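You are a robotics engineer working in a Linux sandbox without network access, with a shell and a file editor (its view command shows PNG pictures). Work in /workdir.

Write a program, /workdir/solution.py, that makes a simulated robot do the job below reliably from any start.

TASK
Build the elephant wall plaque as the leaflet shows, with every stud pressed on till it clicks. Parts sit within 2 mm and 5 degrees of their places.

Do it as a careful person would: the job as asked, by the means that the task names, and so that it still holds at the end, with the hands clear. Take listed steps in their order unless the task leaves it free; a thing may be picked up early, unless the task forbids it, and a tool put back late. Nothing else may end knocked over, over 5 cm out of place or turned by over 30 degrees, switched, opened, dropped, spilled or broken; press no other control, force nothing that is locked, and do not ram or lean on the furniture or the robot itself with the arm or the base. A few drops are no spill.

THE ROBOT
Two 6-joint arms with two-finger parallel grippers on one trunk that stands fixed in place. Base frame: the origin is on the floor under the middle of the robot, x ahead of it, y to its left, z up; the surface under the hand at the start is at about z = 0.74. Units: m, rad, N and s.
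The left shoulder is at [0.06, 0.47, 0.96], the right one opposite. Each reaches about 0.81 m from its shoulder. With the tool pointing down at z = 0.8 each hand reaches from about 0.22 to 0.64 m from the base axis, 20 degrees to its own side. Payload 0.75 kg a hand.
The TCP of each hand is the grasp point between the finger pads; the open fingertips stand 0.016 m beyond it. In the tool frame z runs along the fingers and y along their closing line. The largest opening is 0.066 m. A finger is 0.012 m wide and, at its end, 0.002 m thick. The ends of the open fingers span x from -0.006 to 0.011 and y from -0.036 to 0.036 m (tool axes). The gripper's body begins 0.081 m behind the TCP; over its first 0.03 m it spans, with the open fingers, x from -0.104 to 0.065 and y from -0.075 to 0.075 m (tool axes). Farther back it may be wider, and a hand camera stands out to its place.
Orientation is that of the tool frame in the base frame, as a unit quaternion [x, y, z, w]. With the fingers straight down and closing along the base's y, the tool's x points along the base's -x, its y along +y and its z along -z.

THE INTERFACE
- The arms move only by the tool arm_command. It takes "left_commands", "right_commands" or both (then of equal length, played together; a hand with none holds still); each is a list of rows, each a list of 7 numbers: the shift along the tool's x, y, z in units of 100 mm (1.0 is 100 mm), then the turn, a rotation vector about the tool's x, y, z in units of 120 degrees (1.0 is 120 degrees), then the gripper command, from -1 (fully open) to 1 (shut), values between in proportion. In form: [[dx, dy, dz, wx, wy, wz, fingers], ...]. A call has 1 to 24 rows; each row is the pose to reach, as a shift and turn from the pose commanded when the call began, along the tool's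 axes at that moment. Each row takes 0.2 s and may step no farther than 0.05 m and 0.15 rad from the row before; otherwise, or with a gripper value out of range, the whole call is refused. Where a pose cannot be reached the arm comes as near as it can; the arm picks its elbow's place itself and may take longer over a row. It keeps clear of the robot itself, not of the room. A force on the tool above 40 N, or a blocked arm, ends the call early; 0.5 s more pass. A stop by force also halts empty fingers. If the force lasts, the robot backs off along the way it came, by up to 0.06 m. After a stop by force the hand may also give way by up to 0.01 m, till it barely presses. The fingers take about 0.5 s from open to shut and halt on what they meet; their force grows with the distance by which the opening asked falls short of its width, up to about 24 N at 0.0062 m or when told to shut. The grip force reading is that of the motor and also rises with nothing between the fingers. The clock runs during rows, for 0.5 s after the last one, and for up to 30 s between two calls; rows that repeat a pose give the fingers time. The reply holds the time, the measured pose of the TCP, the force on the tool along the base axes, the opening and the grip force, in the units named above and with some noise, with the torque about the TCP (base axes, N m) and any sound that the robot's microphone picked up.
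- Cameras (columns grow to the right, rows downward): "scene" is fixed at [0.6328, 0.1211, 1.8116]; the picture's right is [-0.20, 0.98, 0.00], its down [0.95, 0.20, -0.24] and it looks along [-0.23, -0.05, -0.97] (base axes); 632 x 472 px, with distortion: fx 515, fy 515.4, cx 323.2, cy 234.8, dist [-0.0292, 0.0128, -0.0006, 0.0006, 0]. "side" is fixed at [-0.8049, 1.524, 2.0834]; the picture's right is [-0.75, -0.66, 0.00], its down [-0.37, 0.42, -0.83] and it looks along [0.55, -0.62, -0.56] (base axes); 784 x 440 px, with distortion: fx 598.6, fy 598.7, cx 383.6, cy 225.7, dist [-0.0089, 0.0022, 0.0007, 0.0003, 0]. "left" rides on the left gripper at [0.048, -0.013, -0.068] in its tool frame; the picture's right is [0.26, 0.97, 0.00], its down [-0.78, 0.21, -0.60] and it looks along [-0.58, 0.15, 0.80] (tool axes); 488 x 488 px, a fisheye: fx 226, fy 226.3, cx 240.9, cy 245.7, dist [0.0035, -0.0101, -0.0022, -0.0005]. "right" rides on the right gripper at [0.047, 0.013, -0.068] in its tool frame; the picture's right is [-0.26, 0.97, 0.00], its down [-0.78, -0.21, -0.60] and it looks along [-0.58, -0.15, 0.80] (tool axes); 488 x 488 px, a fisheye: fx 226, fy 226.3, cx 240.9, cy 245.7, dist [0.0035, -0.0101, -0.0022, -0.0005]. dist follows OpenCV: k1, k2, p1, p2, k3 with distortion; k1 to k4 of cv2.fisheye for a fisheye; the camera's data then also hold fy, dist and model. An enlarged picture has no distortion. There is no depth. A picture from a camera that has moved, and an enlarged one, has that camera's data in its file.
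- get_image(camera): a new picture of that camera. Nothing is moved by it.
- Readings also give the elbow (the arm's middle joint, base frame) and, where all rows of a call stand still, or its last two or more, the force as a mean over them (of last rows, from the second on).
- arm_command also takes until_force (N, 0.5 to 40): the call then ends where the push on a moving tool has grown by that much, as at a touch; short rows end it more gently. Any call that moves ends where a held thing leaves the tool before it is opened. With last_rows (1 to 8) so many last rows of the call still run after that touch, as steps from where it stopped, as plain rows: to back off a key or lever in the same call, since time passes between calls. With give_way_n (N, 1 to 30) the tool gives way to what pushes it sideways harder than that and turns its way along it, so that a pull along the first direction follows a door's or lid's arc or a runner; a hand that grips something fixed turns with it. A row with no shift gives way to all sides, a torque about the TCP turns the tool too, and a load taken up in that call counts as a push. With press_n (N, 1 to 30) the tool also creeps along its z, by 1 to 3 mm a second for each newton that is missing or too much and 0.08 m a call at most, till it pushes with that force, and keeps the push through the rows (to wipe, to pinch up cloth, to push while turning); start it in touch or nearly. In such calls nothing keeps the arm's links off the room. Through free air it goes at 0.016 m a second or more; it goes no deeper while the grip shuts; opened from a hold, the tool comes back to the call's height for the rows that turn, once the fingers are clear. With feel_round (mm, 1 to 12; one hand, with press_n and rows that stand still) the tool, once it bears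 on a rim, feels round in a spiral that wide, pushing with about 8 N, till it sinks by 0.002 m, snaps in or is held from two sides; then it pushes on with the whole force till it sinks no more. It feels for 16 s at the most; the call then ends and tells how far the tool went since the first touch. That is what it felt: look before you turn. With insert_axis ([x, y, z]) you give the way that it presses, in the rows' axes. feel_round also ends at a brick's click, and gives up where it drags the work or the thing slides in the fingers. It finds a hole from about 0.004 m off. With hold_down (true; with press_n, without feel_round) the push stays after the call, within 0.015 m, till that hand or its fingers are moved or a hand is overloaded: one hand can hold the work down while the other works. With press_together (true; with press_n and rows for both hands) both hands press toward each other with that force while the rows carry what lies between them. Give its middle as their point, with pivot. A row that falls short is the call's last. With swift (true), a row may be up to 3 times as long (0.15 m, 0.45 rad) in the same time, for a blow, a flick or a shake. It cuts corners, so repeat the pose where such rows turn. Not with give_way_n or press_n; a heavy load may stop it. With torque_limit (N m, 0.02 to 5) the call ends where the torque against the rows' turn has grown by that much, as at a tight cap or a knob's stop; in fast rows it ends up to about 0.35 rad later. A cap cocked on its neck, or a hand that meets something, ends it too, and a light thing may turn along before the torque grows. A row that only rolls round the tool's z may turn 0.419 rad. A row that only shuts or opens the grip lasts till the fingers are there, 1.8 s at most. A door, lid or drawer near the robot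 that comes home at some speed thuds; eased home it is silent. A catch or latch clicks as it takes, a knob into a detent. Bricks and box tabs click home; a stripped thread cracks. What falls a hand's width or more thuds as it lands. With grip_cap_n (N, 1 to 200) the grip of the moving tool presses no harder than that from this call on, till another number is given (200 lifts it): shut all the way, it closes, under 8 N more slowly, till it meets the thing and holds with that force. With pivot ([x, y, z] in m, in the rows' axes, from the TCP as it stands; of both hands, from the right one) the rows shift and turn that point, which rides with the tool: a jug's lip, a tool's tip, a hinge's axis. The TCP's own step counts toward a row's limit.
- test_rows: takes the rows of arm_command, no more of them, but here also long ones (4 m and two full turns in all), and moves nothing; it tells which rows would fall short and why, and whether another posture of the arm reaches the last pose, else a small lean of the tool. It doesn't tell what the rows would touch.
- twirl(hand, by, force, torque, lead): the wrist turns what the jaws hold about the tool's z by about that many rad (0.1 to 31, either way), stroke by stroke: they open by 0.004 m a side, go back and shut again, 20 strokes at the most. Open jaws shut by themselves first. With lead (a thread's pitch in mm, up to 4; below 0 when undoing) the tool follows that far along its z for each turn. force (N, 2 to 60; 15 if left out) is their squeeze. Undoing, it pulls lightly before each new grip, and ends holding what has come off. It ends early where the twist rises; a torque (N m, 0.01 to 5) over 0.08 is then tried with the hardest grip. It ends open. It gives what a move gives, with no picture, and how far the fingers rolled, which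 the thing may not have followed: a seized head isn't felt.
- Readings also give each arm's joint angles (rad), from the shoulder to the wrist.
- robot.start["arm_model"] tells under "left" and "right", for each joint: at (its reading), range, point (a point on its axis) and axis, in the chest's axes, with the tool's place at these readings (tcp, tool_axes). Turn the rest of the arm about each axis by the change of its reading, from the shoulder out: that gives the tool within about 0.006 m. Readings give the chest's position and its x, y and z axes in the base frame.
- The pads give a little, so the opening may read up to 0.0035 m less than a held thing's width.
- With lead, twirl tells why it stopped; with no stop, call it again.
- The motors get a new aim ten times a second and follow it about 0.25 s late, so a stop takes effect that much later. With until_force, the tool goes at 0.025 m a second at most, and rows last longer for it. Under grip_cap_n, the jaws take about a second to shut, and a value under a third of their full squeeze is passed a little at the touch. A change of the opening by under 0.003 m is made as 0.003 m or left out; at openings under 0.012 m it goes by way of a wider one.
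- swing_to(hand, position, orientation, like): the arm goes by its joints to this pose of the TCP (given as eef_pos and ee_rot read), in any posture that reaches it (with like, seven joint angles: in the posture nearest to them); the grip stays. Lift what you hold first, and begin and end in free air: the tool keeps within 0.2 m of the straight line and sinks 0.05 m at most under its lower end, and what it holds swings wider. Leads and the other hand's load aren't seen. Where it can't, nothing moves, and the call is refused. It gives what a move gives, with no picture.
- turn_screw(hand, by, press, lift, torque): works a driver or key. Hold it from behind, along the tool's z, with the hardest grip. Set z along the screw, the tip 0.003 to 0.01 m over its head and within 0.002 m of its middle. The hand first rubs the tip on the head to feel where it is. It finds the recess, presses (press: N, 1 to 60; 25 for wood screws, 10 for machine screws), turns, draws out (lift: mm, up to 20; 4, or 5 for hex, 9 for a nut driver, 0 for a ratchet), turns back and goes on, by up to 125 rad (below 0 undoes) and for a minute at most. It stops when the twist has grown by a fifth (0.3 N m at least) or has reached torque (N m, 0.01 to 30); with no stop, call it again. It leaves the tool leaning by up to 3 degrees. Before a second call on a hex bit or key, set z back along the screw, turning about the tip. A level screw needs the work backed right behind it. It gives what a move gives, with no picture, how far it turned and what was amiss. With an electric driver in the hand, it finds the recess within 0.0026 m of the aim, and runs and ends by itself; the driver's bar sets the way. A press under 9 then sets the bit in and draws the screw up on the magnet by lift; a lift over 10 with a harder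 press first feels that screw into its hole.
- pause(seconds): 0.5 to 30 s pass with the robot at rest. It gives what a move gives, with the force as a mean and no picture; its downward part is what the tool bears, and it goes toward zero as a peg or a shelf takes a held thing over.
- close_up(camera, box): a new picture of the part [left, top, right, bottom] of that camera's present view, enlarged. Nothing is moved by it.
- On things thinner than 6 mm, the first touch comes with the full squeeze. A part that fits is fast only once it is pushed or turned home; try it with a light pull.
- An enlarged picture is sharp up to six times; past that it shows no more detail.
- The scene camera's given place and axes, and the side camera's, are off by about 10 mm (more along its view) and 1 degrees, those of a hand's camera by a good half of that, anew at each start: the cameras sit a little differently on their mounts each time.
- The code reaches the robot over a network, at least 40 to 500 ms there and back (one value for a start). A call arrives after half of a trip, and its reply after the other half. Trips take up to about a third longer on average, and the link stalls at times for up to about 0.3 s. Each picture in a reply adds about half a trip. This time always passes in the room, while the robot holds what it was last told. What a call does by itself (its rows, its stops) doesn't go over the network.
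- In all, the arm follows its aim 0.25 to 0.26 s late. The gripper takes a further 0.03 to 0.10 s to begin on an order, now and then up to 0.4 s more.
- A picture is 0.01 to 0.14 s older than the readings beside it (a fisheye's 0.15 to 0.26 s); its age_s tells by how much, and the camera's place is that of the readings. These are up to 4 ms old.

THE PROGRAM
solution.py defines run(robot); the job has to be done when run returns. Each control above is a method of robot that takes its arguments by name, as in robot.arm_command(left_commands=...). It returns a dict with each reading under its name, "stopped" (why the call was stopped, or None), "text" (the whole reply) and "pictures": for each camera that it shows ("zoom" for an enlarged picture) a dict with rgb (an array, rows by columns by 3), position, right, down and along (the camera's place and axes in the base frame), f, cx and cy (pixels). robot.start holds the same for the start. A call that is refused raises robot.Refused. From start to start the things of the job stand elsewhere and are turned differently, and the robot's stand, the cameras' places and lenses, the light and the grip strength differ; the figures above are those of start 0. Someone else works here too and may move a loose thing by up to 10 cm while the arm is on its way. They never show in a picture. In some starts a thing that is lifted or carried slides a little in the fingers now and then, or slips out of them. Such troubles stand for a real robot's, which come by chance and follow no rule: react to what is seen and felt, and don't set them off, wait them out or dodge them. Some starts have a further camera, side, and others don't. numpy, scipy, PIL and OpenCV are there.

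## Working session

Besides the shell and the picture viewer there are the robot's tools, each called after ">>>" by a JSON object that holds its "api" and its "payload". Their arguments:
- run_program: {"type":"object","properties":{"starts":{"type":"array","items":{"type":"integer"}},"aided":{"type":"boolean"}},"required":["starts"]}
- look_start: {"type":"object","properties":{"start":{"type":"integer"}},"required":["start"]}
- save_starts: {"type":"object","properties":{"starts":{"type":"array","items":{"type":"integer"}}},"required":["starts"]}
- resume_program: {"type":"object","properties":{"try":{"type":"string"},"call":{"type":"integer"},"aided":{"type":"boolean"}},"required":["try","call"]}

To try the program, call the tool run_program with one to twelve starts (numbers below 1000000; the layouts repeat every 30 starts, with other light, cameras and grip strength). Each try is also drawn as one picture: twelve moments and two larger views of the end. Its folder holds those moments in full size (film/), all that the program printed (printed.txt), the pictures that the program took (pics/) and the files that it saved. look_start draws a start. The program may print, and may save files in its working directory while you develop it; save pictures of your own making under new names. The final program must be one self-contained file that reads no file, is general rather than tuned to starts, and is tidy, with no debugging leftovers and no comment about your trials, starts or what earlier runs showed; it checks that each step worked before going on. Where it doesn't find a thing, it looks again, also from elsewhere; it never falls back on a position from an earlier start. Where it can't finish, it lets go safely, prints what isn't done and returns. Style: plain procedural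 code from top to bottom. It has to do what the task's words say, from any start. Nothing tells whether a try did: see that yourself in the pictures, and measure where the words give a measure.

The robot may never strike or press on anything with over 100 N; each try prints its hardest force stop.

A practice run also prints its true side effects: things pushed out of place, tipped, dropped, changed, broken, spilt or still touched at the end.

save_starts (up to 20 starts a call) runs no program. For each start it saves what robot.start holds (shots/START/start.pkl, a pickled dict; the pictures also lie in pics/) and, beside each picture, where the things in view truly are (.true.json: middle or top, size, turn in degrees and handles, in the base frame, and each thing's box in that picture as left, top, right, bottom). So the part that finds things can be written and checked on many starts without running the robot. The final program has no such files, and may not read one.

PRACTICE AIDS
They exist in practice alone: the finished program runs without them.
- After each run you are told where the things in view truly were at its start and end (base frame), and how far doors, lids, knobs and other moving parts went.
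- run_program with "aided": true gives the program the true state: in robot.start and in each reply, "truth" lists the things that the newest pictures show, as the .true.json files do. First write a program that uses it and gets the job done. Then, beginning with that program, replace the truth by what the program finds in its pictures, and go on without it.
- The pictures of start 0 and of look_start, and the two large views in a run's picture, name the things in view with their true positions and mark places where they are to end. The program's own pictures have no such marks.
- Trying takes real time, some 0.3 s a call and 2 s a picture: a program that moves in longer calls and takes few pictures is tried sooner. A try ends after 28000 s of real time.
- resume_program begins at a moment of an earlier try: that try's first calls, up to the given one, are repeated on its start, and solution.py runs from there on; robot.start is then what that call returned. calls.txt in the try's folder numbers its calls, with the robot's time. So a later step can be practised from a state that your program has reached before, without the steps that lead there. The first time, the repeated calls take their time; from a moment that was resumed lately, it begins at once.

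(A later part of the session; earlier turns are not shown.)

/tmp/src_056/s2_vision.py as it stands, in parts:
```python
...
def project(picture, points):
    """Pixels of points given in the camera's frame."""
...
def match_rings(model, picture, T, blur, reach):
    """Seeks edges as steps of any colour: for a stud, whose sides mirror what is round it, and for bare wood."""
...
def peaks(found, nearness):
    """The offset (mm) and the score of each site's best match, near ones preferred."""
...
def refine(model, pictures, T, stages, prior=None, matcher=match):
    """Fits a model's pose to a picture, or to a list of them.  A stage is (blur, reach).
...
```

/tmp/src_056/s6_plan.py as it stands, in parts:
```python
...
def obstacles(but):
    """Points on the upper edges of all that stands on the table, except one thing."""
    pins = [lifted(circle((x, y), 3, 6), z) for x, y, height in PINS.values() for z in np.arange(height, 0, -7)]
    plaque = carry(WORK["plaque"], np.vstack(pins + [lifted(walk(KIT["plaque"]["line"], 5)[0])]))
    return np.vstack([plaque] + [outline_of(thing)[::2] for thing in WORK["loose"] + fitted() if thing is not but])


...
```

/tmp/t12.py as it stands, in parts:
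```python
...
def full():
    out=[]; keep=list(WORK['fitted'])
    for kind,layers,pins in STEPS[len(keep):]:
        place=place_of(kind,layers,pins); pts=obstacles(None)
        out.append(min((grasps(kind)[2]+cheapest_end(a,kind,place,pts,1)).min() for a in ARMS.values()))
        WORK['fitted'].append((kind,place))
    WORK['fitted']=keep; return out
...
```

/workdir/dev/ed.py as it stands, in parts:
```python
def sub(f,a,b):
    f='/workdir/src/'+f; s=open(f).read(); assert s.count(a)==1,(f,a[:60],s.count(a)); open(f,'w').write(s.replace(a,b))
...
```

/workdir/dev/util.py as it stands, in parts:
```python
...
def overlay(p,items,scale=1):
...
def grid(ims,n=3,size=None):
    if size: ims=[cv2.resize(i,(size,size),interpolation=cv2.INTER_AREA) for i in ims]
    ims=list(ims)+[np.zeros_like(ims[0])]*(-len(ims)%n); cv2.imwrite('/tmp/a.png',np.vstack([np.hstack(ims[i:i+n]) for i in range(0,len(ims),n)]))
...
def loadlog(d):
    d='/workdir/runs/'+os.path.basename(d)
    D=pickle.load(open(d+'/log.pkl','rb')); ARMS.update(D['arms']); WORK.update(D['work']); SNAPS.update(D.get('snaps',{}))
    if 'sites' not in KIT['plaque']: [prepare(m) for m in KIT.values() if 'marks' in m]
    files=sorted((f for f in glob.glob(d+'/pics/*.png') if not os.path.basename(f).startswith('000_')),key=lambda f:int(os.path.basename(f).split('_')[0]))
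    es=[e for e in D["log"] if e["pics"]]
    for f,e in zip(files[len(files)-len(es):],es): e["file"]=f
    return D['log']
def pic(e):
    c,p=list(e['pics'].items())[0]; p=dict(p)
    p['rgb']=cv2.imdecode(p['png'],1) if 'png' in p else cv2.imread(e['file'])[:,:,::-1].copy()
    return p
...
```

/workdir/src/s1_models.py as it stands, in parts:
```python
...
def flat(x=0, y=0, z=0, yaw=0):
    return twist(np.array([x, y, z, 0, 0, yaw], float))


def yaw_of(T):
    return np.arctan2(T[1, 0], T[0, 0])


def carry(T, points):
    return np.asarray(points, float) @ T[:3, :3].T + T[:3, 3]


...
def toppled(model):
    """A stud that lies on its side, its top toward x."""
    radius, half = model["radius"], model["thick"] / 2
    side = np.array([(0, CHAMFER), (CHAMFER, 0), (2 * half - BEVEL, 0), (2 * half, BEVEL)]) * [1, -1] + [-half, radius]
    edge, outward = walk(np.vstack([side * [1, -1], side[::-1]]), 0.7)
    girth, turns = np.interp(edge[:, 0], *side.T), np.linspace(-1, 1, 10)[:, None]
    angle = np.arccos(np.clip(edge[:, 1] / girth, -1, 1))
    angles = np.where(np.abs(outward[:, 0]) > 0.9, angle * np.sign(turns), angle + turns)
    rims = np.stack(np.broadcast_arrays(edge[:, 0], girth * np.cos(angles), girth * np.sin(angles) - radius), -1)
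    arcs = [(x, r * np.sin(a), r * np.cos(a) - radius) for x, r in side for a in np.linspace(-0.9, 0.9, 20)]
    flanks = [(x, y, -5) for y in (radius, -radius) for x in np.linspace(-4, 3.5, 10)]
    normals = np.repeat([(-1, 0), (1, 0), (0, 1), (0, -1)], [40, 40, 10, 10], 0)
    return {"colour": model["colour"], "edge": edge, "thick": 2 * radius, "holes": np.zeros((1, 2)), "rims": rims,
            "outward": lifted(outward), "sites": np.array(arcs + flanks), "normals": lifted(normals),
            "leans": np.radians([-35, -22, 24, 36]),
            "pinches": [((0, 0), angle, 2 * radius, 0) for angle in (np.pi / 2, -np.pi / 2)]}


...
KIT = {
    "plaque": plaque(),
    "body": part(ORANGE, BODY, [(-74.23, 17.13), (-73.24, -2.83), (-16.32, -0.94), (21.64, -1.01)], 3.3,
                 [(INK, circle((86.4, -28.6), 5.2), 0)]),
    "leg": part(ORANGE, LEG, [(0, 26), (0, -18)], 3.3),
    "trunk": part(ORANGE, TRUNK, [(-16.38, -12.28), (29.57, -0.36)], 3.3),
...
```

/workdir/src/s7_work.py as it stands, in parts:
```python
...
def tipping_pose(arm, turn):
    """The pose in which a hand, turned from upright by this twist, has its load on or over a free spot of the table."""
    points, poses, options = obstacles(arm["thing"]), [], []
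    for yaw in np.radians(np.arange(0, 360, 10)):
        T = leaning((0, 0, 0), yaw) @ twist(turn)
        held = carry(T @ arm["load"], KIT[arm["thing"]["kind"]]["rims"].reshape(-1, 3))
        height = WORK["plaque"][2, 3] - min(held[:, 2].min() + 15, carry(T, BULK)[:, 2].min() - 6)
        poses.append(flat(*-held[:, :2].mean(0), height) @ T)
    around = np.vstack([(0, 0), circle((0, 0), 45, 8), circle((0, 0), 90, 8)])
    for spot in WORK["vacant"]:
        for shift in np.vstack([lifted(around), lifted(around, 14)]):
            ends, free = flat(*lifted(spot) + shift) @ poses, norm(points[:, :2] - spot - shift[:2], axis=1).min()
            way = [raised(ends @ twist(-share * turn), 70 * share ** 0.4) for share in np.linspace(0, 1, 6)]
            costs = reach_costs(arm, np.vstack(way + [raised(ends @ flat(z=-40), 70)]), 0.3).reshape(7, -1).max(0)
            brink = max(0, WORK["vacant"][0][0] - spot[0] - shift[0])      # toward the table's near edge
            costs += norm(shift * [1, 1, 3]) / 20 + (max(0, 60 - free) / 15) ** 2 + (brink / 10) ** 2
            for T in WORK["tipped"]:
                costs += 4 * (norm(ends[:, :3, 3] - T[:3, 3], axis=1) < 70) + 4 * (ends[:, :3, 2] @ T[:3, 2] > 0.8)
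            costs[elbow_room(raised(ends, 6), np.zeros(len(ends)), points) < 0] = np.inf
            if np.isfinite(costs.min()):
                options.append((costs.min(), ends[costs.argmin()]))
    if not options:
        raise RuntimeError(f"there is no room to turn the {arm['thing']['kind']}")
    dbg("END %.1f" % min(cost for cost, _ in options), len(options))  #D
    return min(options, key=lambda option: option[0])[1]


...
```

```bash
cd /workdir; for s in 5 12; do grep -v -e TIME -e flip\  -e calibr -e survey -e 'plaque' -e ' END' -e 'measure [mby]' -e 'picked [mby]' runs/058_start$s/dbg.txt | sed 's/look round \(\[[^]]*\]\).*leg[0-9.]* /look \1 /; s/sink s.* \([^ ]* [^ ]*\)$/sink \1/; s/outline.*lines//' | cut -c1-220; echo; done
```

```text
[68] agree [-0.07  0.12 -0.06]
[94] sink 6.3/0.7/2 -1.2/0.5/3
[105] sink 6.6/3.6/7 6.2/4.0/9
[119] look [ 547.44 -166.09  741.08] bod0.63 top0.78 yel0.78 yel0.78 yel0.73 yel0.71 mir0.67 mir0.65 mir0.61 mir0.60 bla0.47
[120] UPSET mirror stud [([0.549, -0.162, 0.753], 88)]
[124] INSPECT toppled mirror stud -> toppled mirror stud [ 555.4 -168.   753.6    0.2   -0.1  130.5] [0.35 0.41 0.28 0.31 0.32 0.8  0.82 0.83 0.35 0.35 0.34 0.54 0.55 0.54]
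[124] TURN toppled mirror stud right 1.5 [ 555.4 -168.   753.6    0.2   -0.1  130.5] [-0.37  0.   -0.93] 0.374606593415912
[129] measure toppled mirror stud  78 0.78 [ 1.   0.5  0.4 -0.  -0.1  0.2]
[132] measure toppled mirror stud  79 0.79 [-0.2 -0.1 -0.6 -0.  -0.   0.2]
[139] sink 6.7/0.8/2 -3.7/0.7/3
[140] picked toppled mirror stud left -3.7 width 15.4/16.1
[143] measure toppled mirror stud  85 0.85 [-0.3  3.8 -0.2 -3.9 -0.4  2. ]
[149] sink 12.4/2.3/2 9.3/1.7/9
[163] look [ 552.5  -166.91  741.08] bod0.63 yel0.78 yel0.78 yel0.73 yel0.71 mir0.67 mir0.67 mir0.65 mir0.61 mir0.57 bla0.47
[164] TURNED mirror stud []
[168] INSPECT mirror stud -> mirror stud [ 555.8 -167.3  744.3    0.    -0.1    0. ] [0.74 0.19 0.25 0.21 0.29 0.28 0.3  0.31 0.3  0.26 0.27 0.29 0.29 0.26]
[168] FLAT after 1 known 5 of 5
[182] sink 2.7/0.3/3 -0.1/0.3/3
[192] sink 8.8/1.6/3 -0.6/0.5/4
[202] look [ 587.79 -222.63  741.08] bod0.63 ove0.86 yel0.78 ove0.74 yel0.73 mir0.67 mir0.67 mir0.64 mir0.61 mir0.57 bla0.47
[203] UPSET yellow stud []
[206] INSPECT overturned yellow stud -> overturned yellow stud [ 586.5 -231.3  743.9    0.     0.     0. ] [0.49 0.97 0.25 0.26 0.24 0.24 0.24 0.24 0.25 0.22 0.24 0.21 0.25 0.24]
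[206] TURN overturned yellow stud right 1.5 [ 586.5 -231.3  743.9    0.     0.     0. ] [ 0.55 -0.15 -0.82] 0.5735764363510459
[209] measure overturned yellow stud  186 0.97 [-0.1  0.   0.  -0.   0.   0. ]
[212] measure overturned yellow stud  176 0.92 [-0.2 -0.1  0.1  0.   0.   0. ]
[215] sink 7.0/0.6/2 -2.7/2.6/4
[216] picked overturned yellow stud left -2.7 width 19.1/20.0
[219] measure overturned yellow stud  173 0.90 [ 0.4 -1.7  2.6  0.1 -0.6 -0. ]
[226] sink 7.4/2.2/6 7.3/2.7/9
[236] look [ 588.05 -219.02  741.08] bod0.63 ove0.86 top0.81 yel0.78 yel0.73 mir0.67 mir0.67 mir0.65 mir0.61 mir0.57 bla0.47
[237] TURNED yellow stud []
[240] INSPECT toppled yellow stud -> toppled yellow stud [ 592.  -217.8  759.2    0.1   -0.1   78.1] [0.21 0.3  0.28 0.41 0.73 0.73 0.73 0.23 0.26 0.38 0.48 0.48 0.48 0.26]
[240] TURN toppled yellow stud right 21.0 [ 592.  -217.8  759.2    0.1   -0.1   78.1] [ 0.37  0.   -0.93] 0.374606593415912
[245] measure toppled yellow stud  81 0.81 [ 0.6 -3.1 -3.6 18.4 -2.4  0.4]
[248] measure toppled yellow stud  81 0.81 [ 0.  -1.1  0.1  0.  -0.   0.3]
[253] sink 7.7/1.0/4 0.5/0.8/6
[254] picked toppled yellow stud left 0.5 width 19.6/20.0
[257] measure toppled yellow stud  86 0.86 [ 0.  -0.  -0.8 -5.9 -0.2  0.7]
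[265] sink 8.2/2.8/6 8.0/3.1/8
[275] look [ 588.23 -223.28  741.08] bod0.63 ove0.87 yel0.78 ove0.73 yel0.73 mir0.67 mir0.67 mir0.65 mir0.61 mir0.57 bla0.47
[276] TURNED yellow stud []
[279] INSPECT overturned yellow stud -> overturned yellow stud [ 592.  -215.9  744.1    0.    -0.     0. ] [0.51 0.96 0.26 0.25 0.26 0.2  0.22 0.25 0.24 0.22 0.21 0.19 0.28 0.26]
[279] TURN overturned yellow stud right 1.6 [ 592.  -215.9  744.1    0.    -0.     0. ] [ 0.15  0.55 -0.82] 0.573576436351046
[284] measure overturned yellow stud  181 0.94 [-0.2 -0.5  0.   0.1  0.   0. ]
[287] measure overturned yellow stud  169 0.88 [ 0.2 -0.1  0.3  0.  -0.  -0. ]
[290] sink 6.0/0.5/4 0.0/0.2/4
[291] picked overturned yellow stud left 0.0 width 19.6/20.0
[294] measure overturned yellow stud  171 0.89 [0.4 0.3 0.7 0.  0.4 0. ]
[301] sink 7.3/2.2/7 7.2/2.8/10
[311] look [ 590.55 -224.66  741.08] bod0.63 ove0.87 top0.78 yel0.78 yel0.73 mir0.67 mir0.67 mir0.63 mir0.61 mir0.57 bla0.47
[312] TURNED yellow stud []
[315] INSPECT toppled yellow stud -> toppled yellow stud [ 596.2 -217.   757.4    0.1   -0.1   81.8] [0.23 0.28 0.26 0.26 0.71 0.73 0.73 0.25 0.23 0.26 0.43 0.44 0.44 0.28]
[315] TURN toppled yellow stud right 23.1 [ 596.2 -217.   757.4    0.1   -0.1   81.8] [ 0.37  0.   -0.93] 0.374606593415912
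[320] measure toppled yellow stud  68 0.68 [ 0.1 -3.  -1.1 -0.  -0.2  0.2]
[323] measure toppled yellow stud  68 0.68 [-0.2  0.1 -2.  -0.1 -0.   0.7]
[332] sink 5.3/1.6/2 -0.6/1.4/2
[333] picked toppled yellow stud left -0.6 width 18.9/20.0
[336] measure toppled yellow stud  86 0.86 [ 0.2 -1.5  0.7 -3.8 -1.2 -1.3]
[342] sink 9.8/2.3/2 8.5/2.8/9
[352] look [ 586.22 -234.41  741.08] bod0.63 ove0.87 yel0.78 yel0.73 ove0.72 mir0.67 mir0.67 mir0.61 mir0.60 mir0.57 bla0.47
[353] TURNED yellow stud []
[356] INSPECT overturned yellow stud -> overturned yellow stud [ 589.1 -233.5  743.9    0.     0.     0. ] [0.51 0.96 0.22 0.25 0.24 0.25 0.22 0.22 0.23 0.23 0.23 0.23 0.25 0.22]
[356] TURN overturned yellow stud right 2.5 [ 589.1 -233.5  743.9    0.     0.     0. ] [ 0.29 -0.5  -0.82] 0.573576436351046
[360] measure overturned yellow stud  185 0.96 [-0.8  0.3  0.   0.   0.   0. ]
[363] measure overturned yellow stud  186 0.97 [ 0.1 -0.3 -0.  -0.   0.1 -0. ]
[370] sink 1.7/0.7/5 0.4/0.5/3
[371] picked overturned yellow stud left 0.4 width 18.3/20.0
[374] measure overturned yellow stud  162 0.84 [ 0.7  0.8  1.1  1.2 -1.   0. ]
[380] sink 7.5/1.3/5 7.3/1.8/11
[390] look [ 590.46 -225.27  741.08] bod0.63 ove0.87 yel0.78 yel0.73 top0.68 mir0.67 mir0.67 mir0.63 mir0.61 mir0.57 bla0.47
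[391] TURNED yellow stud []
[394] INSPECT toppled yellow stud -> toppled yellow stud [ 592.9 -216.7  758.     0.1   -0.1   77.9] [0.26 0.3  0.28 0.25 0.71 0.71 0.7  0.25 0.27 0.35 0.45 0.46 0.46 0.29]
[394] TURN toppled yellow stud right 25.1 [ 592.9 -216.7  758.     0.1   -0.1   77.9] [ 0.37  0.   -0.93] 0.374606593415912
[399] measure toppled yellow stud  68 0.68 [ 0.3 -0.9 -1.6 -0.  -0.2  0.1]
[402] measure toppled yellow stud  67 0.67 [-0.1 -0.6 -1.7 -0.1 -0.   1.1]
[409] sink 7.7/0.4/2 0.2/0.5/3
[410] picked toppled yellow stud left 0.2 width 18.7/20.0
[413] measure toppled yellow stud  82 0.82 [ 0.2 -0.7  0.5 -2.4 -2.2 -3.6]
[421] sink 8.1/4.6/5 7.9/4.8/8
[431] look [ 588.08 -237.99  741.08] bod0.63 ove0.87 yel0.78 ove0.74 yel0.73 mir0.67 mir0.67 mir0.61 mir0.59 mir0.57 bla0.47
[432] TURNED yellow stud []
[435] INSPECT overturned yellow stud -> overturned yellow stud [ 592.7 -232.7  743.8    0.    -0.     0. ] [0.51 0.97 0.26 0.23 0.23 0.24 0.21 0.22 0.25 0.23 0.23 0.22 0.26 0.23]
[435] TURN overturned yellow stud right 3.5 [ 592.7 -232.7  743.8    0.    -0.     0. ] [ 0.55 -0.15 -0.82] 0.5735764363510459
[438] measure overturned yellow stud  183 0.95 [-0.1 -0.1  0.1 -0.   0.   0. ]
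[441] measure overturned yellow stud  174 0.91 [-0.2 -0.1  0.3  0.   0.   0. ]
[449] sink 1.6/1.1/3 -0.8/0.7/3
[450] picked overturned yellow stud left -0.8 width 18.7/20.0
[453] measure overturned yellow stud  170 0.89 [-0.2  0.3  0.2  1.1  0.1  0. ]
[461] sink 7.4/2.5/6 7.3/2.7/7
[471] look [ 590.79 -224.09  741.08] bod0.63 ove0.87 yel0.78 top0.76 yel0.73 mir0.67 mir0.67 mir0.63 mir0.61 mir0.57 bla0.47
[472] TURNED yellow stud []
[475] INSPECT toppled yellow stud -> toppled yellow stud [ 594.6 -216.9  758.9    0.1   -0.1   78.9] [0.19 0.29 0.22 0.27 0.76 0.75 0.73 0.24 0.26 0.25 0.47 0.47 0.46 0.24]
[475] TURN toppled yellow stud right 27.1 [ 594.6 -216.9  758.9    0.1   -0.1   78.9] [ 0.37  0.   -0.93] 0.374606593415912
[480] measure toppled yellow stud  67 0.67 [ 0.6 -1.6 -2.2 -0.  -0.2  0.9]
[483] measure toppled yellow stud  67 0.67 [-0.1  1.  -0.9 -0.  -0.3 -0.9]
[487] sink 0.7/1.9/3 0.6/2.2/2
[488] picked toppled yellow stud left 0.6 width 18.9/20.0
[491] measure toppled yellow stud  81 0.81 [ 0.3 -1.4 -0.6 -3.4 -0.4 -2.6]
[497] sink 9.2/2.4/2 8.7/3.9/7
[508] look [ 551.72 -221.55  741.08] bod0.63 ove0.80 yel0.78 yel0.73 ove0.72 mir0.67 mir0.63 mir0.61 mir0.57 bla0.47 ove0.47
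[509] TURNED yellow stud []
[512] INSPECT overturned yellow stud -> overturned yellow stud [ 554.9 -214.3  744.     0.    -0.    -0. ] [0.53 0.96 0.25 0.23 0.24 0.26 0.24 0.23 0.26 0.23 0.21 0.22 0.27 0.24]
[512] TURN overturned yellow stud right 3.5 [ 554.9 -214.3  744.     0.    -0.    -0. ] [ 0.15  0.55 -0.82] 0.573576436351046
[517] measure overturned yellow stud  174 0.91 [ 0.4 -0.5  0.3  0.1 -0.   0. ]
[520] measure overturned yellow stud  177 0.92 [-0.1 -0.1  0.1  0.  -0.  -0. ]
[527] sink 6.4/1.4/3 -0.1/2.4/4
[528] picked overturned yellow stud left -0.1 width 19.1/20.0
[531] measure overturned yellow stud  171 0.89 [-2.4  0.1  2.1 -1.8 -1.7  0. ]
[538] sink 7.4/3.7/4 7.1/4.2/8
[548] look [ 587.71 -221.35  741.08] bod0.63 ove0.86 top0.81 yel0.78 yel0.73 mir0.67 mir0.64 mir0.61 mir0.57 bla0.47 ove0.47
[549] TURNED yellow stud []
[552] INSPECT toppled yellow stud -> toppled yellow stud [ 589.6 -216.5  757.7    0.1   -0.1   80.3] [0.23 0.32 0.23 0.29 0.7  0.71 0.71 0.2  0.23 0.26 0.46 0.46 0.46 0.21]
[552] TURN toppled yellow stud right 29.0 [ 589.6 -216.5  757.7    0.1   -0.1   80.3] [ 0.37  0.   -0.93] 0.374606593415912
[557] measure toppled yellow stud  67 0.67 [ 0.3 -3.1 -0.9 -0.  -0.1 -0. ]
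[560] measure toppled yellow stud  73 0.73 [-0.1  0.2 -2.2 -0.1 -0.   0.9]
[568] sink 2.6/0.5/3 -2.0/2.0/4
[569] picked toppled yellow stud left -2.0 width 18.7/20.0
[572] measure toppled yellow stud  87 0.87 [ 0.2  2.   0.9 -2.2 -2.7 -0.4]
[579] sink 8.4/3.6/5 8.4/4.1/8
[589] look [ 592.49 -235.44  741.08] bod0.63 ove0.86 yel0.78 yel0.73 ove0.72 mir0.67 mir0.61 mir0.60 mir0.57 bla0.47 ove0.47
[590] TURNED yellow stud []
[599] sink 5.4/1.4/3 -2.1/1.4/3
[610] sink 2.5/1.4/5 2.3/1.7/8
[631] look [ 598.26 -350.78  741.08] bod0.63 ove0.86 yel0.78 yel0.73 ove0.72 mir0.67 mir0.61 mir0.60 mir0.57 ove0.47
[632] UPSET black stud []
[632] NONE
[648] sink 1.8/0.4/2 -2.2/0.4/4
[659] sink 7.4/3.7/7 7.4/4.0/7
[682] look [ 598.46 -304.77  741.08] bod0.63 ove0.86 yel0.78 yel0.73 ove0.72 ove0.61 mir0.61 top0.60 mir0.60 mir0.57
[683] UPSET mirror stud [([0.606, -0.293, 0.753], 88)]
[688] INSPECT toppled mirror stud -> toppled mirror stud [ 611.6 -298.9  752.3   -0.    -0.  -106.1] [0.28 0.34 0.32 0.59 0.6  0.61 0.31 0.34 0.35 0.75 0.75 0.76 0.25 0.33]
[688] (flipped on purpose)
[688] TURN toppled mirror stud right 21.1 [ 611.6 -298.9  752.3   -0.     0.    73.9] [ 0.37  0.   -0.93] 0.374606593415912
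[691] measure toppled mirror stud  55 0.55 [ 1.2 -0.3  1.1  0.   0.1  1.6]
[691] TROUBLE the toppled mirror stud isn't where it was
[708] look [ 611.61 -298.88  741.08] bod0.63 ove0.86 yel0.78 yel0.73 ove0.72 ove0.61 mir0.61 mir0.60 mir0.57 top0.33
[713] INSPECT toppled mirror stud -> toppled mirror stud [ 611.4 -298.7  752.5   -0.    -0.  -106. ] [0.24 0.33 0.34 0.33 0.65 0.65 0.64 0.34 0.31 0.33 0.78 0.76 0.52 0.33]
[713] TURN toppled mirror stud right 3.1 [ 611.4 -298.7  752.5   -0.    -0.  -106. ] [-0.37  0.   -0.93] 0.374606593415912
[716] measure toppled mirror stud  73 0.73 [-0.9  0.9  1.7 -0.  -0.1  1.6]
[719] measure toppled mirror stud  77 0.77 [-0.8 -0.4  3.4  0.  -0.1 -1.3]
[725] sink 2.8/2.8/3 -0.5/1.4/3
[726] picked toppled mirror stud left -0.5 width 10.9/16.1
[727] TROUBLE the fingers have missed the toppled mirror stud
[734] look [ 612.36 -297.14  741.08] bod0.63 ove0.86 yel0.78 yel0.73 ove0.72 ove0.61 mir0.61 mir0.60 mir0.57 top0.38 bla0.33
[737] INSPECT toppled mirror stud -> toppled mirror stud [ 612.1 -298.6  752.2   -0.    -0.  -104.9] [0.33 0.33 0.37 0.27 0.61 0.6  0.6  0.29 0.33 0.28 0.74 0.74 0.74 0.35]
[737] TURN toppled mirror stud right 5.1 [ 612.1 -298.6  752.2   -0.    -0.  -104.9] [-0.37  0.   -0.93] 0.374606593415912
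[740] measure toppled mirror stud  67 0.67 [-0.8  0.2  0.9  0.  -0.1  1.8]
[743] measure toppled mirror stud  71 0.71 [-0.3  0.5  0.9 -0.1  0.   0.3]
[748] sink 7.2/1.0/1 -0.0/0.9/3
[749] picked toppled mirror stud left -0.0 width 14.7/16.1
[752] measure toppled mirror stud  78 0.78 [-0.7 -0.2 -1.7  3.3  0.3 -0. ]
[758] sink 8.2/1.5/7 8.0/1.7/10
[781] look [ 611.56 -306.12  741.08] bod0.63 ove0.86 yel0.78 yel0.73 ove0.72 mir0.62 mir0.62 ove0.61 mir0.61 mir0.57
[782] TURNED mirror stud []
[787] INSPECT overturned mirror stud -> mirror stud [ 555.8 -166.3  744.3    0.2   -0.     0. ] [0.78 0.21 0.27 0.24 0.26 0.28 0.3  0.32 0.25 0.29 0.28 0.28 0.29 0.29]
[787] FLAT after 3 known 5 of 5

[69] agree [ 0.43 -0.01 -0.  ]
[95] sink 1.3/1.1/4 -0.1/0.9/3
[108] sink 1.7/2.3/7 1.5/2.5/10
[126] look [ 456.37 -402.65  763.85] clo0.68 yel0.81 yel0.79 yel0.74 yel0.71 mir0.63 mir0.48 mir0.48 bla0.45 mir0.38
[127] UPSET mirror stud [([0.417, -0.386, 0.748], 88)]
[131] INSPECT mirror stud -> mirror stud [ 452.5 -308.6  766.9    0.     0.1   -0. ] [0.94 0.28 0.32 0.31 0.3  0.35 0.38 0.34 0.31 0.3  0.29 0.47 0.39 0.35]
[131] FLAT after 0 known 4 of 5
[143] sink 0.9/1.5/3 -0.2/1.7/3
[152] sink 17.5/3.1/4 15.7/4.1/7
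[168] look [ 456.4  -401.92  763.85] clo0.68 yel0.79 ove0.75 yel0.74 yel0.71 top0.70 mir0.63 mir0.48 mir0.48 bla0.45 mir0.38
[169] UPSET yellow stud [([0.418, -0.387, 0.748], 90)]
[173] INSPECT overturned yellow stud -> overturned yellow stud [ 455.9 -415.1  761.7    0.     0.     0. ] [0.4  0.78 0.18 0.24 0.23 0.22 0.22 0.18 0.2  0.18 0.23 0.24 0.24 0.18]
[173] TURN overturned yellow stud right 1.5 [ 455.9 -415.1  761.7    0.     0.     0. ] [-0.    0.57 -0.82] 0.573576436351046
[177] measure overturned yellow stud  181 0.94 [ 0.6 -1.2 -0.1  0.  -0.  -0. ]
[180] measure overturned yellow stud  185 0.96 [ 0.1 -0.   0.2 -0.  -0.1 -0. ]
[187] sink 1.8/2.3/4 -0.6/2.7/4
[188] picked overturned yellow stud left -0.6 width 19.8/20.0
[191] measure overturned yellow stud  187 0.97 [-1.4  0.2  0.7  0.2 -0.5 -0. ]
[199] sink 1.8/0.3/4 1.5/0.5/7
[210] look [ 456.61 -468.7   763.85] clo0.68 top0.83 yel0.79 yel0.74 yel0.71 top0.70 mir0.63 mir0.48 mir0.48 bla0.45 mir0.38
[211] TURNED yellow stud [([0.418, -0.387, 0.748], 90)]
[216] INSPECT toppled yellow stud -> toppled yellow stud [ 460.1 -461.9  774.9    0.1   -0.1   90.9] [0.18 0.2  0.24 0.16 0.63 0.63 0.62 0.2  0.22 0.18 0.58 0.58 0.58 0.26]
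[216] TURN toppled yellow stud right 0.6 [ 460.1 -461.9  774.9    0.1   -0.1   90.9] [-0.37  0.   -0.93] 0.374606593415912
[219] measure toppled yellow stud  88 0.88 [-1.  -1.1  0.6 -0.  -0.2 -0.1]
[222] measure toppled yellow stud  83 0.83 [-0.2 -0.  -0.1  0.  -0.2 -0.3]
[225] sink 6.4/0.5/4 0.2/0.7/3
[226] picked toppled yellow stud left 0.2 width 19.8/20.0
[229] measure toppled yellow stud  83 0.83 [0.4 1.4 1.6 1.7 1.4 2.4]
[236] sink 3.0/1.7/7 2.6/2.1/13
[247] look [ 461.39 -466.58  763.85] clo0.68 yel0.79 yel0.74 yel0.71 ove0.71 top0.70 mir0.63 mir0.48 mir0.48 bla0.45 mir0.38
[248] TURNED yellow stud [([0.418, -0.387, 0.748], 90)]
[253] INSPECT overturned yellow stud -> yellow stud [ 462.4 -459.3  762.1    0.     0.    -0. ] [0.94 0.36 0.23 0.24 0.21 0.23 0.25 0.23 0.2  0.21 0.22 0.19 0.22 0.24]
[253] FLAT after 2 known 4 of 4
[264] sink 4.7/0.2/2 -0.3/0.2/2
[275] sink 0.9/1.8/4 -0.1/0.5/2
[284] look [ 498.79 -355.14  763.85] clo0.68 top0.82 yel0.79 yel0.74 yel0.71 yel0.71 mir0.63 mir0.48 mir0.48 top0.45 mir0.38
[285] UPSET black stud [([0.418, -0.387, 0.748], 90)]
[288] INSPECT toppled black stud -> toppled black stud [ 506.1 -368.8  773.9   -0.     0.   111.6] [0.3  0.2  0.42 0.33 0.26 0.76 0.76 0.76 0.38 0.41 0.36 0.52 0.52 0.52]
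[288] TURN toppled black stud right 0.6 [ 506.1 -368.8  773.9   -0.     0.   111.6] [-0.37  0.   -0.93] 0.374606593415912
[291] measure toppled black stud  66 0.66 [-2.1  1.6  4.5 -0.  -0.   0.4]
[294] measure toppled black stud  68 0.68 [-0.  -0.8 -1.1  0.   0.1 -2.4]
[297] sink 6.1/1.4/4 -0.6/1.3/4
[298] picked toppled black stud left -0.6 width 0.0/13.0
[299] TROUBLE the fingers have missed the toppled black stud
[306] look [ 506.23 -371.09  763.85] clo0.68 yel0.79 yel0.74 yel0.71 yel0.71 top0.70 mir0.63 mir0.48 mir0.48 top0.44 mir0.38
[309] INSPECT toppled black stud -> toppled black stud [ 506.2 -369.1  773.9   -0.    -0.   111.7] [0.29 0.19 0.38 0.32 0.32 0.76 0.76 0.77 0.43 0.43 0.42 0.51 0.51 0.51]
[309] TURN toppled black stud right 2.6 [ 506.2 -369.1  773.9   -0.    -0.   111.7] [-0.37  0.   -0.93] 0.374606593415912
[312] measure toppled black stud  82 0.82 [-0.9  0.5 -1.4  0.   0.1 -1. ]
[315] measure toppled black stud  85 0.85 [-0.1 -0.3 -0.5  0.   0.1 -0.1]
[318] sink 6.1/0.2/2 0.5/0.1/3
[319] picked toppled black stud left 0.5 width 11.8/13.0
[322] measure toppled black stud  82 0.82 [-0.1  1.5 -0.2 -3.5  0.2  1.4]
[328] sink 8.9/3.8/2 7.9/3.9/11
[339] look [ 498.04 -339.88  763.85] clo0.68 top0.83 yel0.79 yel0.74 yel0.71 yel0.71 mir0.68 mir0.50 mir0.48 bla0.47 mir0.38
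[340] TURNED black stud [([0.418, -0.387, 0.748], 90)]
[343] INSPECT black stud -> black stud [ 501.6 -346.1  766.6    0.     0.1   -0. ] [0.92 0.22 0.36 0.29 0.32 0.27 0.3  0.32 0.35 0.32 0.3  0.3  0.32 0.35]
[343] FLAT after 2 known 1 of 1
```

```bash
cd /workdir/dev && cat > x_.py <<'E'
from util import *
ims=[]
for run,calls in (('058_start5',((124,-7.6),(240,-7.6),(315,-7.6),(688,-7.6),(129,-7.6),(132,-7.6),(320,-7.6),(323,-7.6),(716,-7.6),(719,-7.6))),('058_start12',((216,-12.9),(219,-12.9),(222,-12.9),(288,-7.6),(291,-7.6),(294,-7.6),(312,-7.6),(315,-7.6)))):
    L=loadlog(run)
    for k,floor in calls:
        p=pic(L[k-1]); kind,fit=p['fit']; m=KIT[kind]; T=fit['T']; eye=p['pose'][:3,3]
        z=L[k-1]['plaque'][2,3]+floor+m['thick']; P=eye+(T[:3,3]-eye)*(z-eye[2])/(T[2,3]-eye[2]); T0=flat(*P,yaw_of(T))
        f=refine(m,p,T0,[(3,6),(2,4)],(T0,(3,3,.01,1e-3,1e-3,.1)),match_rings)
        fo=match_rings(m,p,inv(p['pose'])@f['T'],1.5,5); off,sc=peaks(fo,0.03); o=np.full(100,np.nan); o[fo['use'][sc>.7]]=off[sc>.7]
        print(k,kind[8:14],'dz %.1f'%(T[2,3]-z),np.array([np.nanmedian(o[a:b]) if np.isfinite(o[a:b]).sum()>4 else np.nan for a,b in ((0,20),(20,40),(40,60),(60,80),(80,90),(90,100))]), 'eye',(inv(f['T'])@p['pose'])[:3,3].round())
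        im=overlay(p,[(m,f)],2); c=(project(p,carry(inv(p['pose']),f['T'][:3,3]))*2).astype(int); im=cv2.getRectSubPix(im,(500,500),tuple(map(float,c))); cv2.putText(im,str(k),(5,30),0,1,(0,255,255),2); ims.append(im)
grid(ims,6,320)
E
python x_.py
```

```text
124 mirror dz 4.0 [-0.17  0.36  0.04  0.02  0.28  0.03] eye [-18.  11. 134.]
240 yellow dz 5.7 [-0.08   nan  0.03 -0.02  0.03   nan] eye [-16.  11. 134.]
315 yellow dz 3.9 [0.16 0.38 0.07 0.01  nan 0.03] eye [-12.  15. 134.]
688 mirror dz 2.8 [ 0.24  0.25 -0.03  0.09  0.17  0.03] eye [ 19.   6. 136.]
129 mirror dz 4.4 [-0.11   nan  0.01  0.    0.23  0.03] eye [-15.  13. 122.]
132 mirror dz 3.8 [-0.11   nan -0.02 -0.    0.06  0.08] eye [-11.  11. 101.]
320 yellow dz 2.9 [ 0.13  0.31  0.04  0.02 -0.01 -0.23] eye [ 10. -10. 116.]
323 yellow dz 0.9 [0.04 0.23 0.01 0.03 0.03 0.01] eye [ 12. -14.  97.]
716 mirror dz 4.7 [-0.11   nan -0.02 -0.01 -0.28 -0.  ] eye [-15.  13. 121.]
719 mirror dz 8.0 [-0.12  0.01 -0.02 -0.01  0.04  0.01] eye [-15.  17. 103.]
216 yellow dz 4.0 [0.23  nan 0.01 0.08  nan 0.06] eye [  7.  10. 145.]
219 yellow dz 4.6 [-0.05   nan -0.07  0.03  0.06   nan] eye [-20.  10. 123.]
222 yellow dz 4.5 [-0.03   nan -0.07  0.02  0.05   nan] eye [-19.   9. 102.]
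288 black  dz 4.7 [-0.01 -0.11  0.28  0.33 -0.13 -0.2 ] eye [ 12.   6. 144.]
291 black  dz 9.2 [ 0.12  0.19  0.07  0.02 -0.01 -0.32] eye [-17.   9. 131.]
294 black  dz 8.0 [-0.04  0.11   nan -0.25  0.02 -0.29] eye [-19.  11. 115.]
312 black  dz 3.3 [ 0.13  0.21  0.08  0.03  0.   -0.33] eye [-19.   8. 131.]
315 black  dz 2.7 [0.21 0.24 0.04 0.   0.02  nan] eye [-19.   9. 106.]
```

View /tmp/a.png

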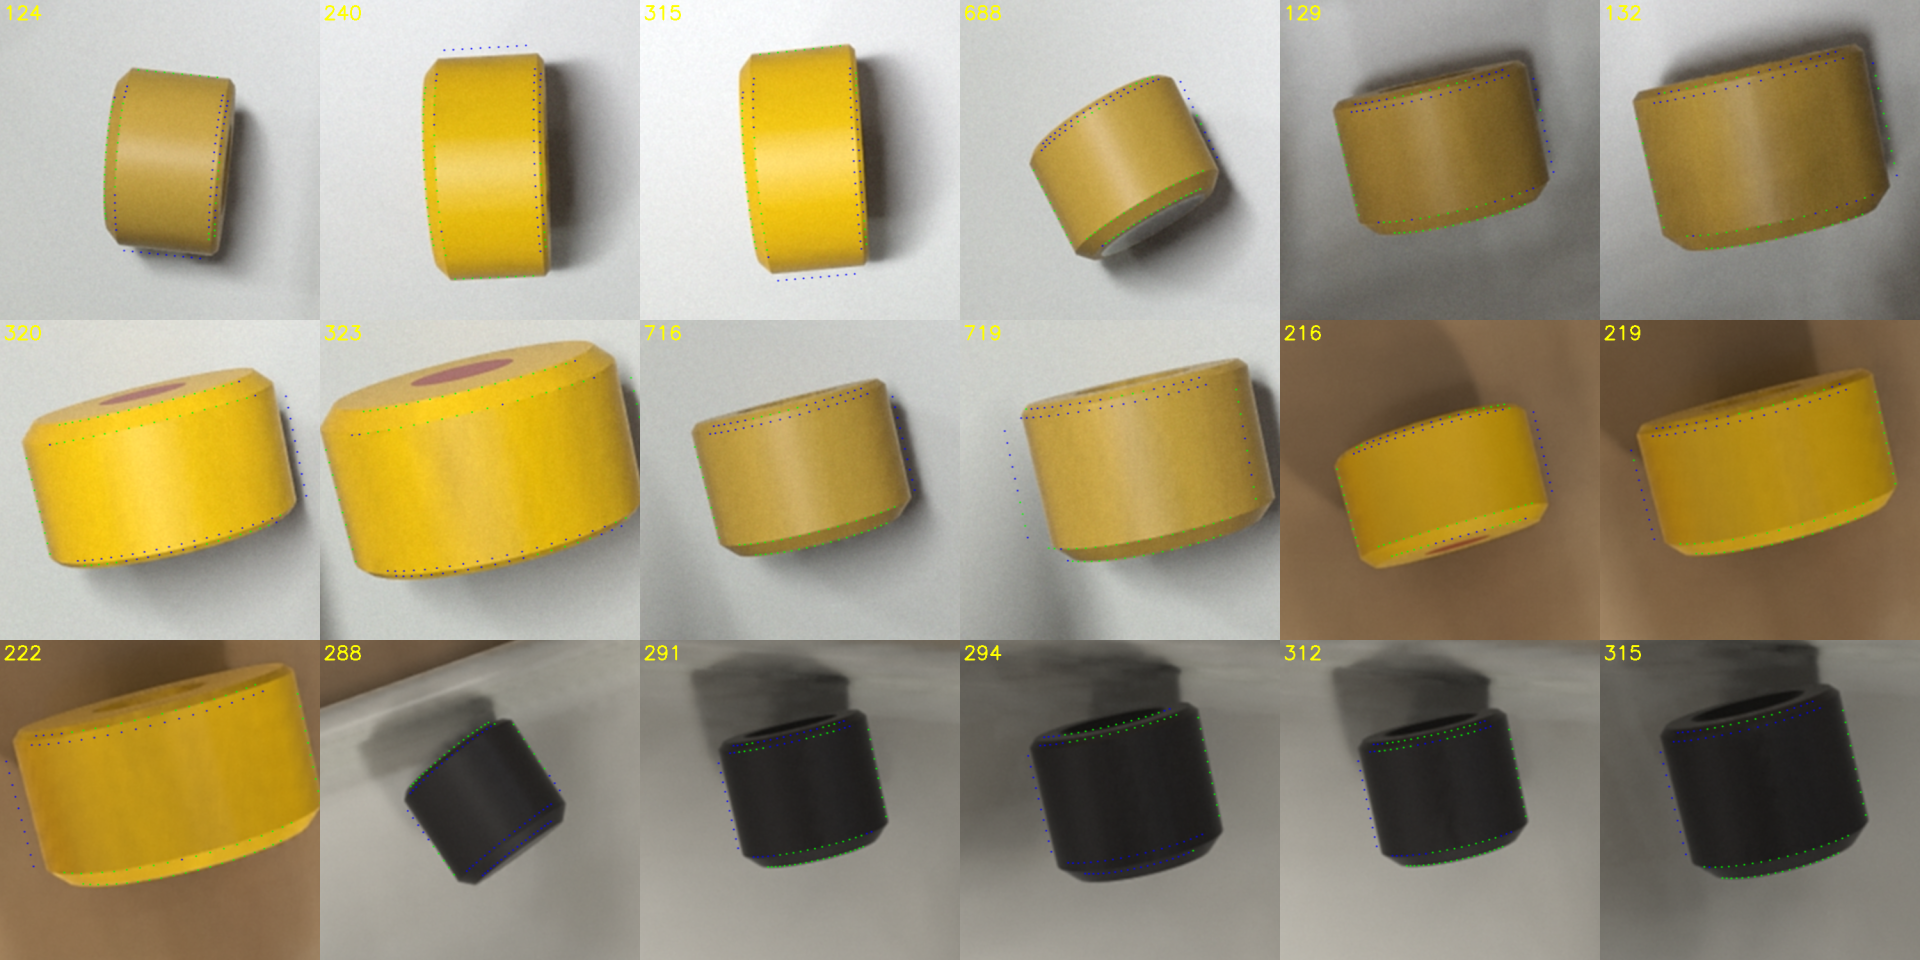

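```bash
cd /workdir && cat > dev/e_.py <<'E'
from ed import *
sub('s1_models.py','''    radius, half = model["radius"], model["thick"] / 2
    side =''','''    radius, half = model["radius"], model["thick"] / 2 + 0.15
    side =''')
sub('s1_models.py','''    flanks = [(x, y, -5) for y in (radius, -radius) for x in np.linspace(-4, 3.5, 10)]
''','''    flanks = [(x, sign * (0.9 * radius + 0.55), -5) for sign in (1, -1) for x in np.linspace(-4, 3.5, 10)]
''')
sub('s1_models.py','''            "leans": np.radians([-35, -22, 24, 36]),
''','''            "leans": np.radians([-35, -22, 24, 36]), "hold": 2 * radius + 1,
''')
sub('s7_work.py','''    points, poses, options = obstacles(arm["thing"]), [], []
''','''    points, poses, options = obstacles(arm["thing"]), [], []
    back = 1.55 if "radius" in KIT[arm["thing"]["kind"]] else 1     # a stud that will lie on its side is taken again
''')
sub('s7_work.py','''for share in np.linspace(0, 1, 6)]''','''for share in np.linspace(0, back, 6)]''')
E
(cd dev && python e_.py && python x_.py) && grep -n -e '\[6[0-3][0-9]\]' runs/058_start5/dbg.txt | cut -c1-200 && S=330 RAW=1 python dev/show.py 058_start5 615-631 058_start12 112-126 6
```

```text
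124 mirror dz 4.0 [ 0.2   0.05  0.03  0.03 -0.17  0.02] eye [-18.  11. 134.]
240 yellow dz 5.7 [0.15 0.09 0.07 0.01 0.1  0.08] eye [-15.  11. 134.]
315 yellow dz 3.9 [ 0.03  0.12  0.04 -0.01  0.1   0.1 ] eye [-12.  16. 134.]
688 mirror dz 2.8 [ 0.01  0.2  -0.06  0.05  0.05  0.02] eye [ 19.   6. 136.]
129 mirror dz 4.4 [0.1  0.06 0.02 0.04 0.05 0.03] eye [-15.  13. 122.]
132 mirror dz 3.8 [ 0.08  0.03  0.02  0.04 -0.1  -0.  ] eye [-11.  11. 101.]
320 yellow dz 2.9 [-0.09  0.17 -0.02 -0.03  0.06  0.1 ] eye [ 10. -10. 116.]
323 yellow dz 0.9 [-0.11  0.13 -0.02 -0.01  0.03  0.16] eye [ 13. -14.  97.]
716 mirror dz 4.7 [ 0.2   0.12 -0.01  0.01  0.12  0.09] eye [-15.  13. 121.]
719 mirror dz 8.0 [0.02 0.09 0.02 0.02 0.02  nan] eye [-15.  17. 103.]
216 yellow dz 4.0 [-0.    0.23 -0.06  0.08  0.04  0.06] eye [  8.  10. 145.]
219 yellow dz 4.6 [ 0.03  0.11 -0.03  0.06  0.12  0.07] eye [-19.  10. 123.]
222 yellow dz 4.5 [0.05 0.11 0.03 0.13  nan  nan] eye [-19.  10. 102.]
288 black  dz 4.7 [ 0.08 -0.02 -0.04  0.04 -0.06 -0.08] eye [ 11.   7. 144.]
291 black  dz 9.2 [-0.01 -0.06  0.06  0.   -0.05 -0.07] eye [-17.   9. 131.]
294 black  dz 8.0 [-0.08 -0.02  0.03 -0.02 -0.03 -0.05] eye [-19.  11. 115.]
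312 black  dz 3.3 [-0.1  -0.04  0.04 -0.01 -0.06 -0.06] eye [-19.   8. 131.]
315 black  dz 2.7 [ 0.02 -0.07  0.06  0.02 -0.05 -0.06] eye [-19.  10. 106.]
180:[600] TIME 570 cpu 60 mem 311
181:[600] picked black stud left -2.1 width 11.8/13.0
182:[603] measure black stud outline 26 0.54 [-0.3  0.2  0.3  0.7 -0.5 -0. ] lines 95 0.93 [-0.3  0.2  0.6  1.1 -1.2 -0. ]
183:[603] END 3.4 166
184:[610] sink s509 17.4/3.3/4 11.6/1.6/5 5.4/1.7/3 2.5/1.4/5 2.3/1.7/8
185:[631] look round [ 598.26 -350.78  741.08] how0.86 ear0.83 leg0.78 clo0.77 leg0.77 leg0.76 tru0.76 hea0.75 leg0.69 bod0.63 ove0.86 yel0.78 yel0.73 ove0.72 mir0.67 mir0.61 mir0.60 mir0.57 ove0.47
186:[632] UPSET black stud []
187:[632] NONE
188:[635] measure mirror stud outline 89 0.93 [ 0.2  1.6  5.4  0.   0.2 -0. ] lines 138 0.96 [ 0.3  1.6  6.  -0.1 -0.   0. ]
189:[638] measure mirror stud outline 82 0.85 [ 0.   0.   0.2 -0.1 -0.   0. ] lines 146 0.99 [ 0.   0.   0.4 -0.1  0.1  0. ]
```

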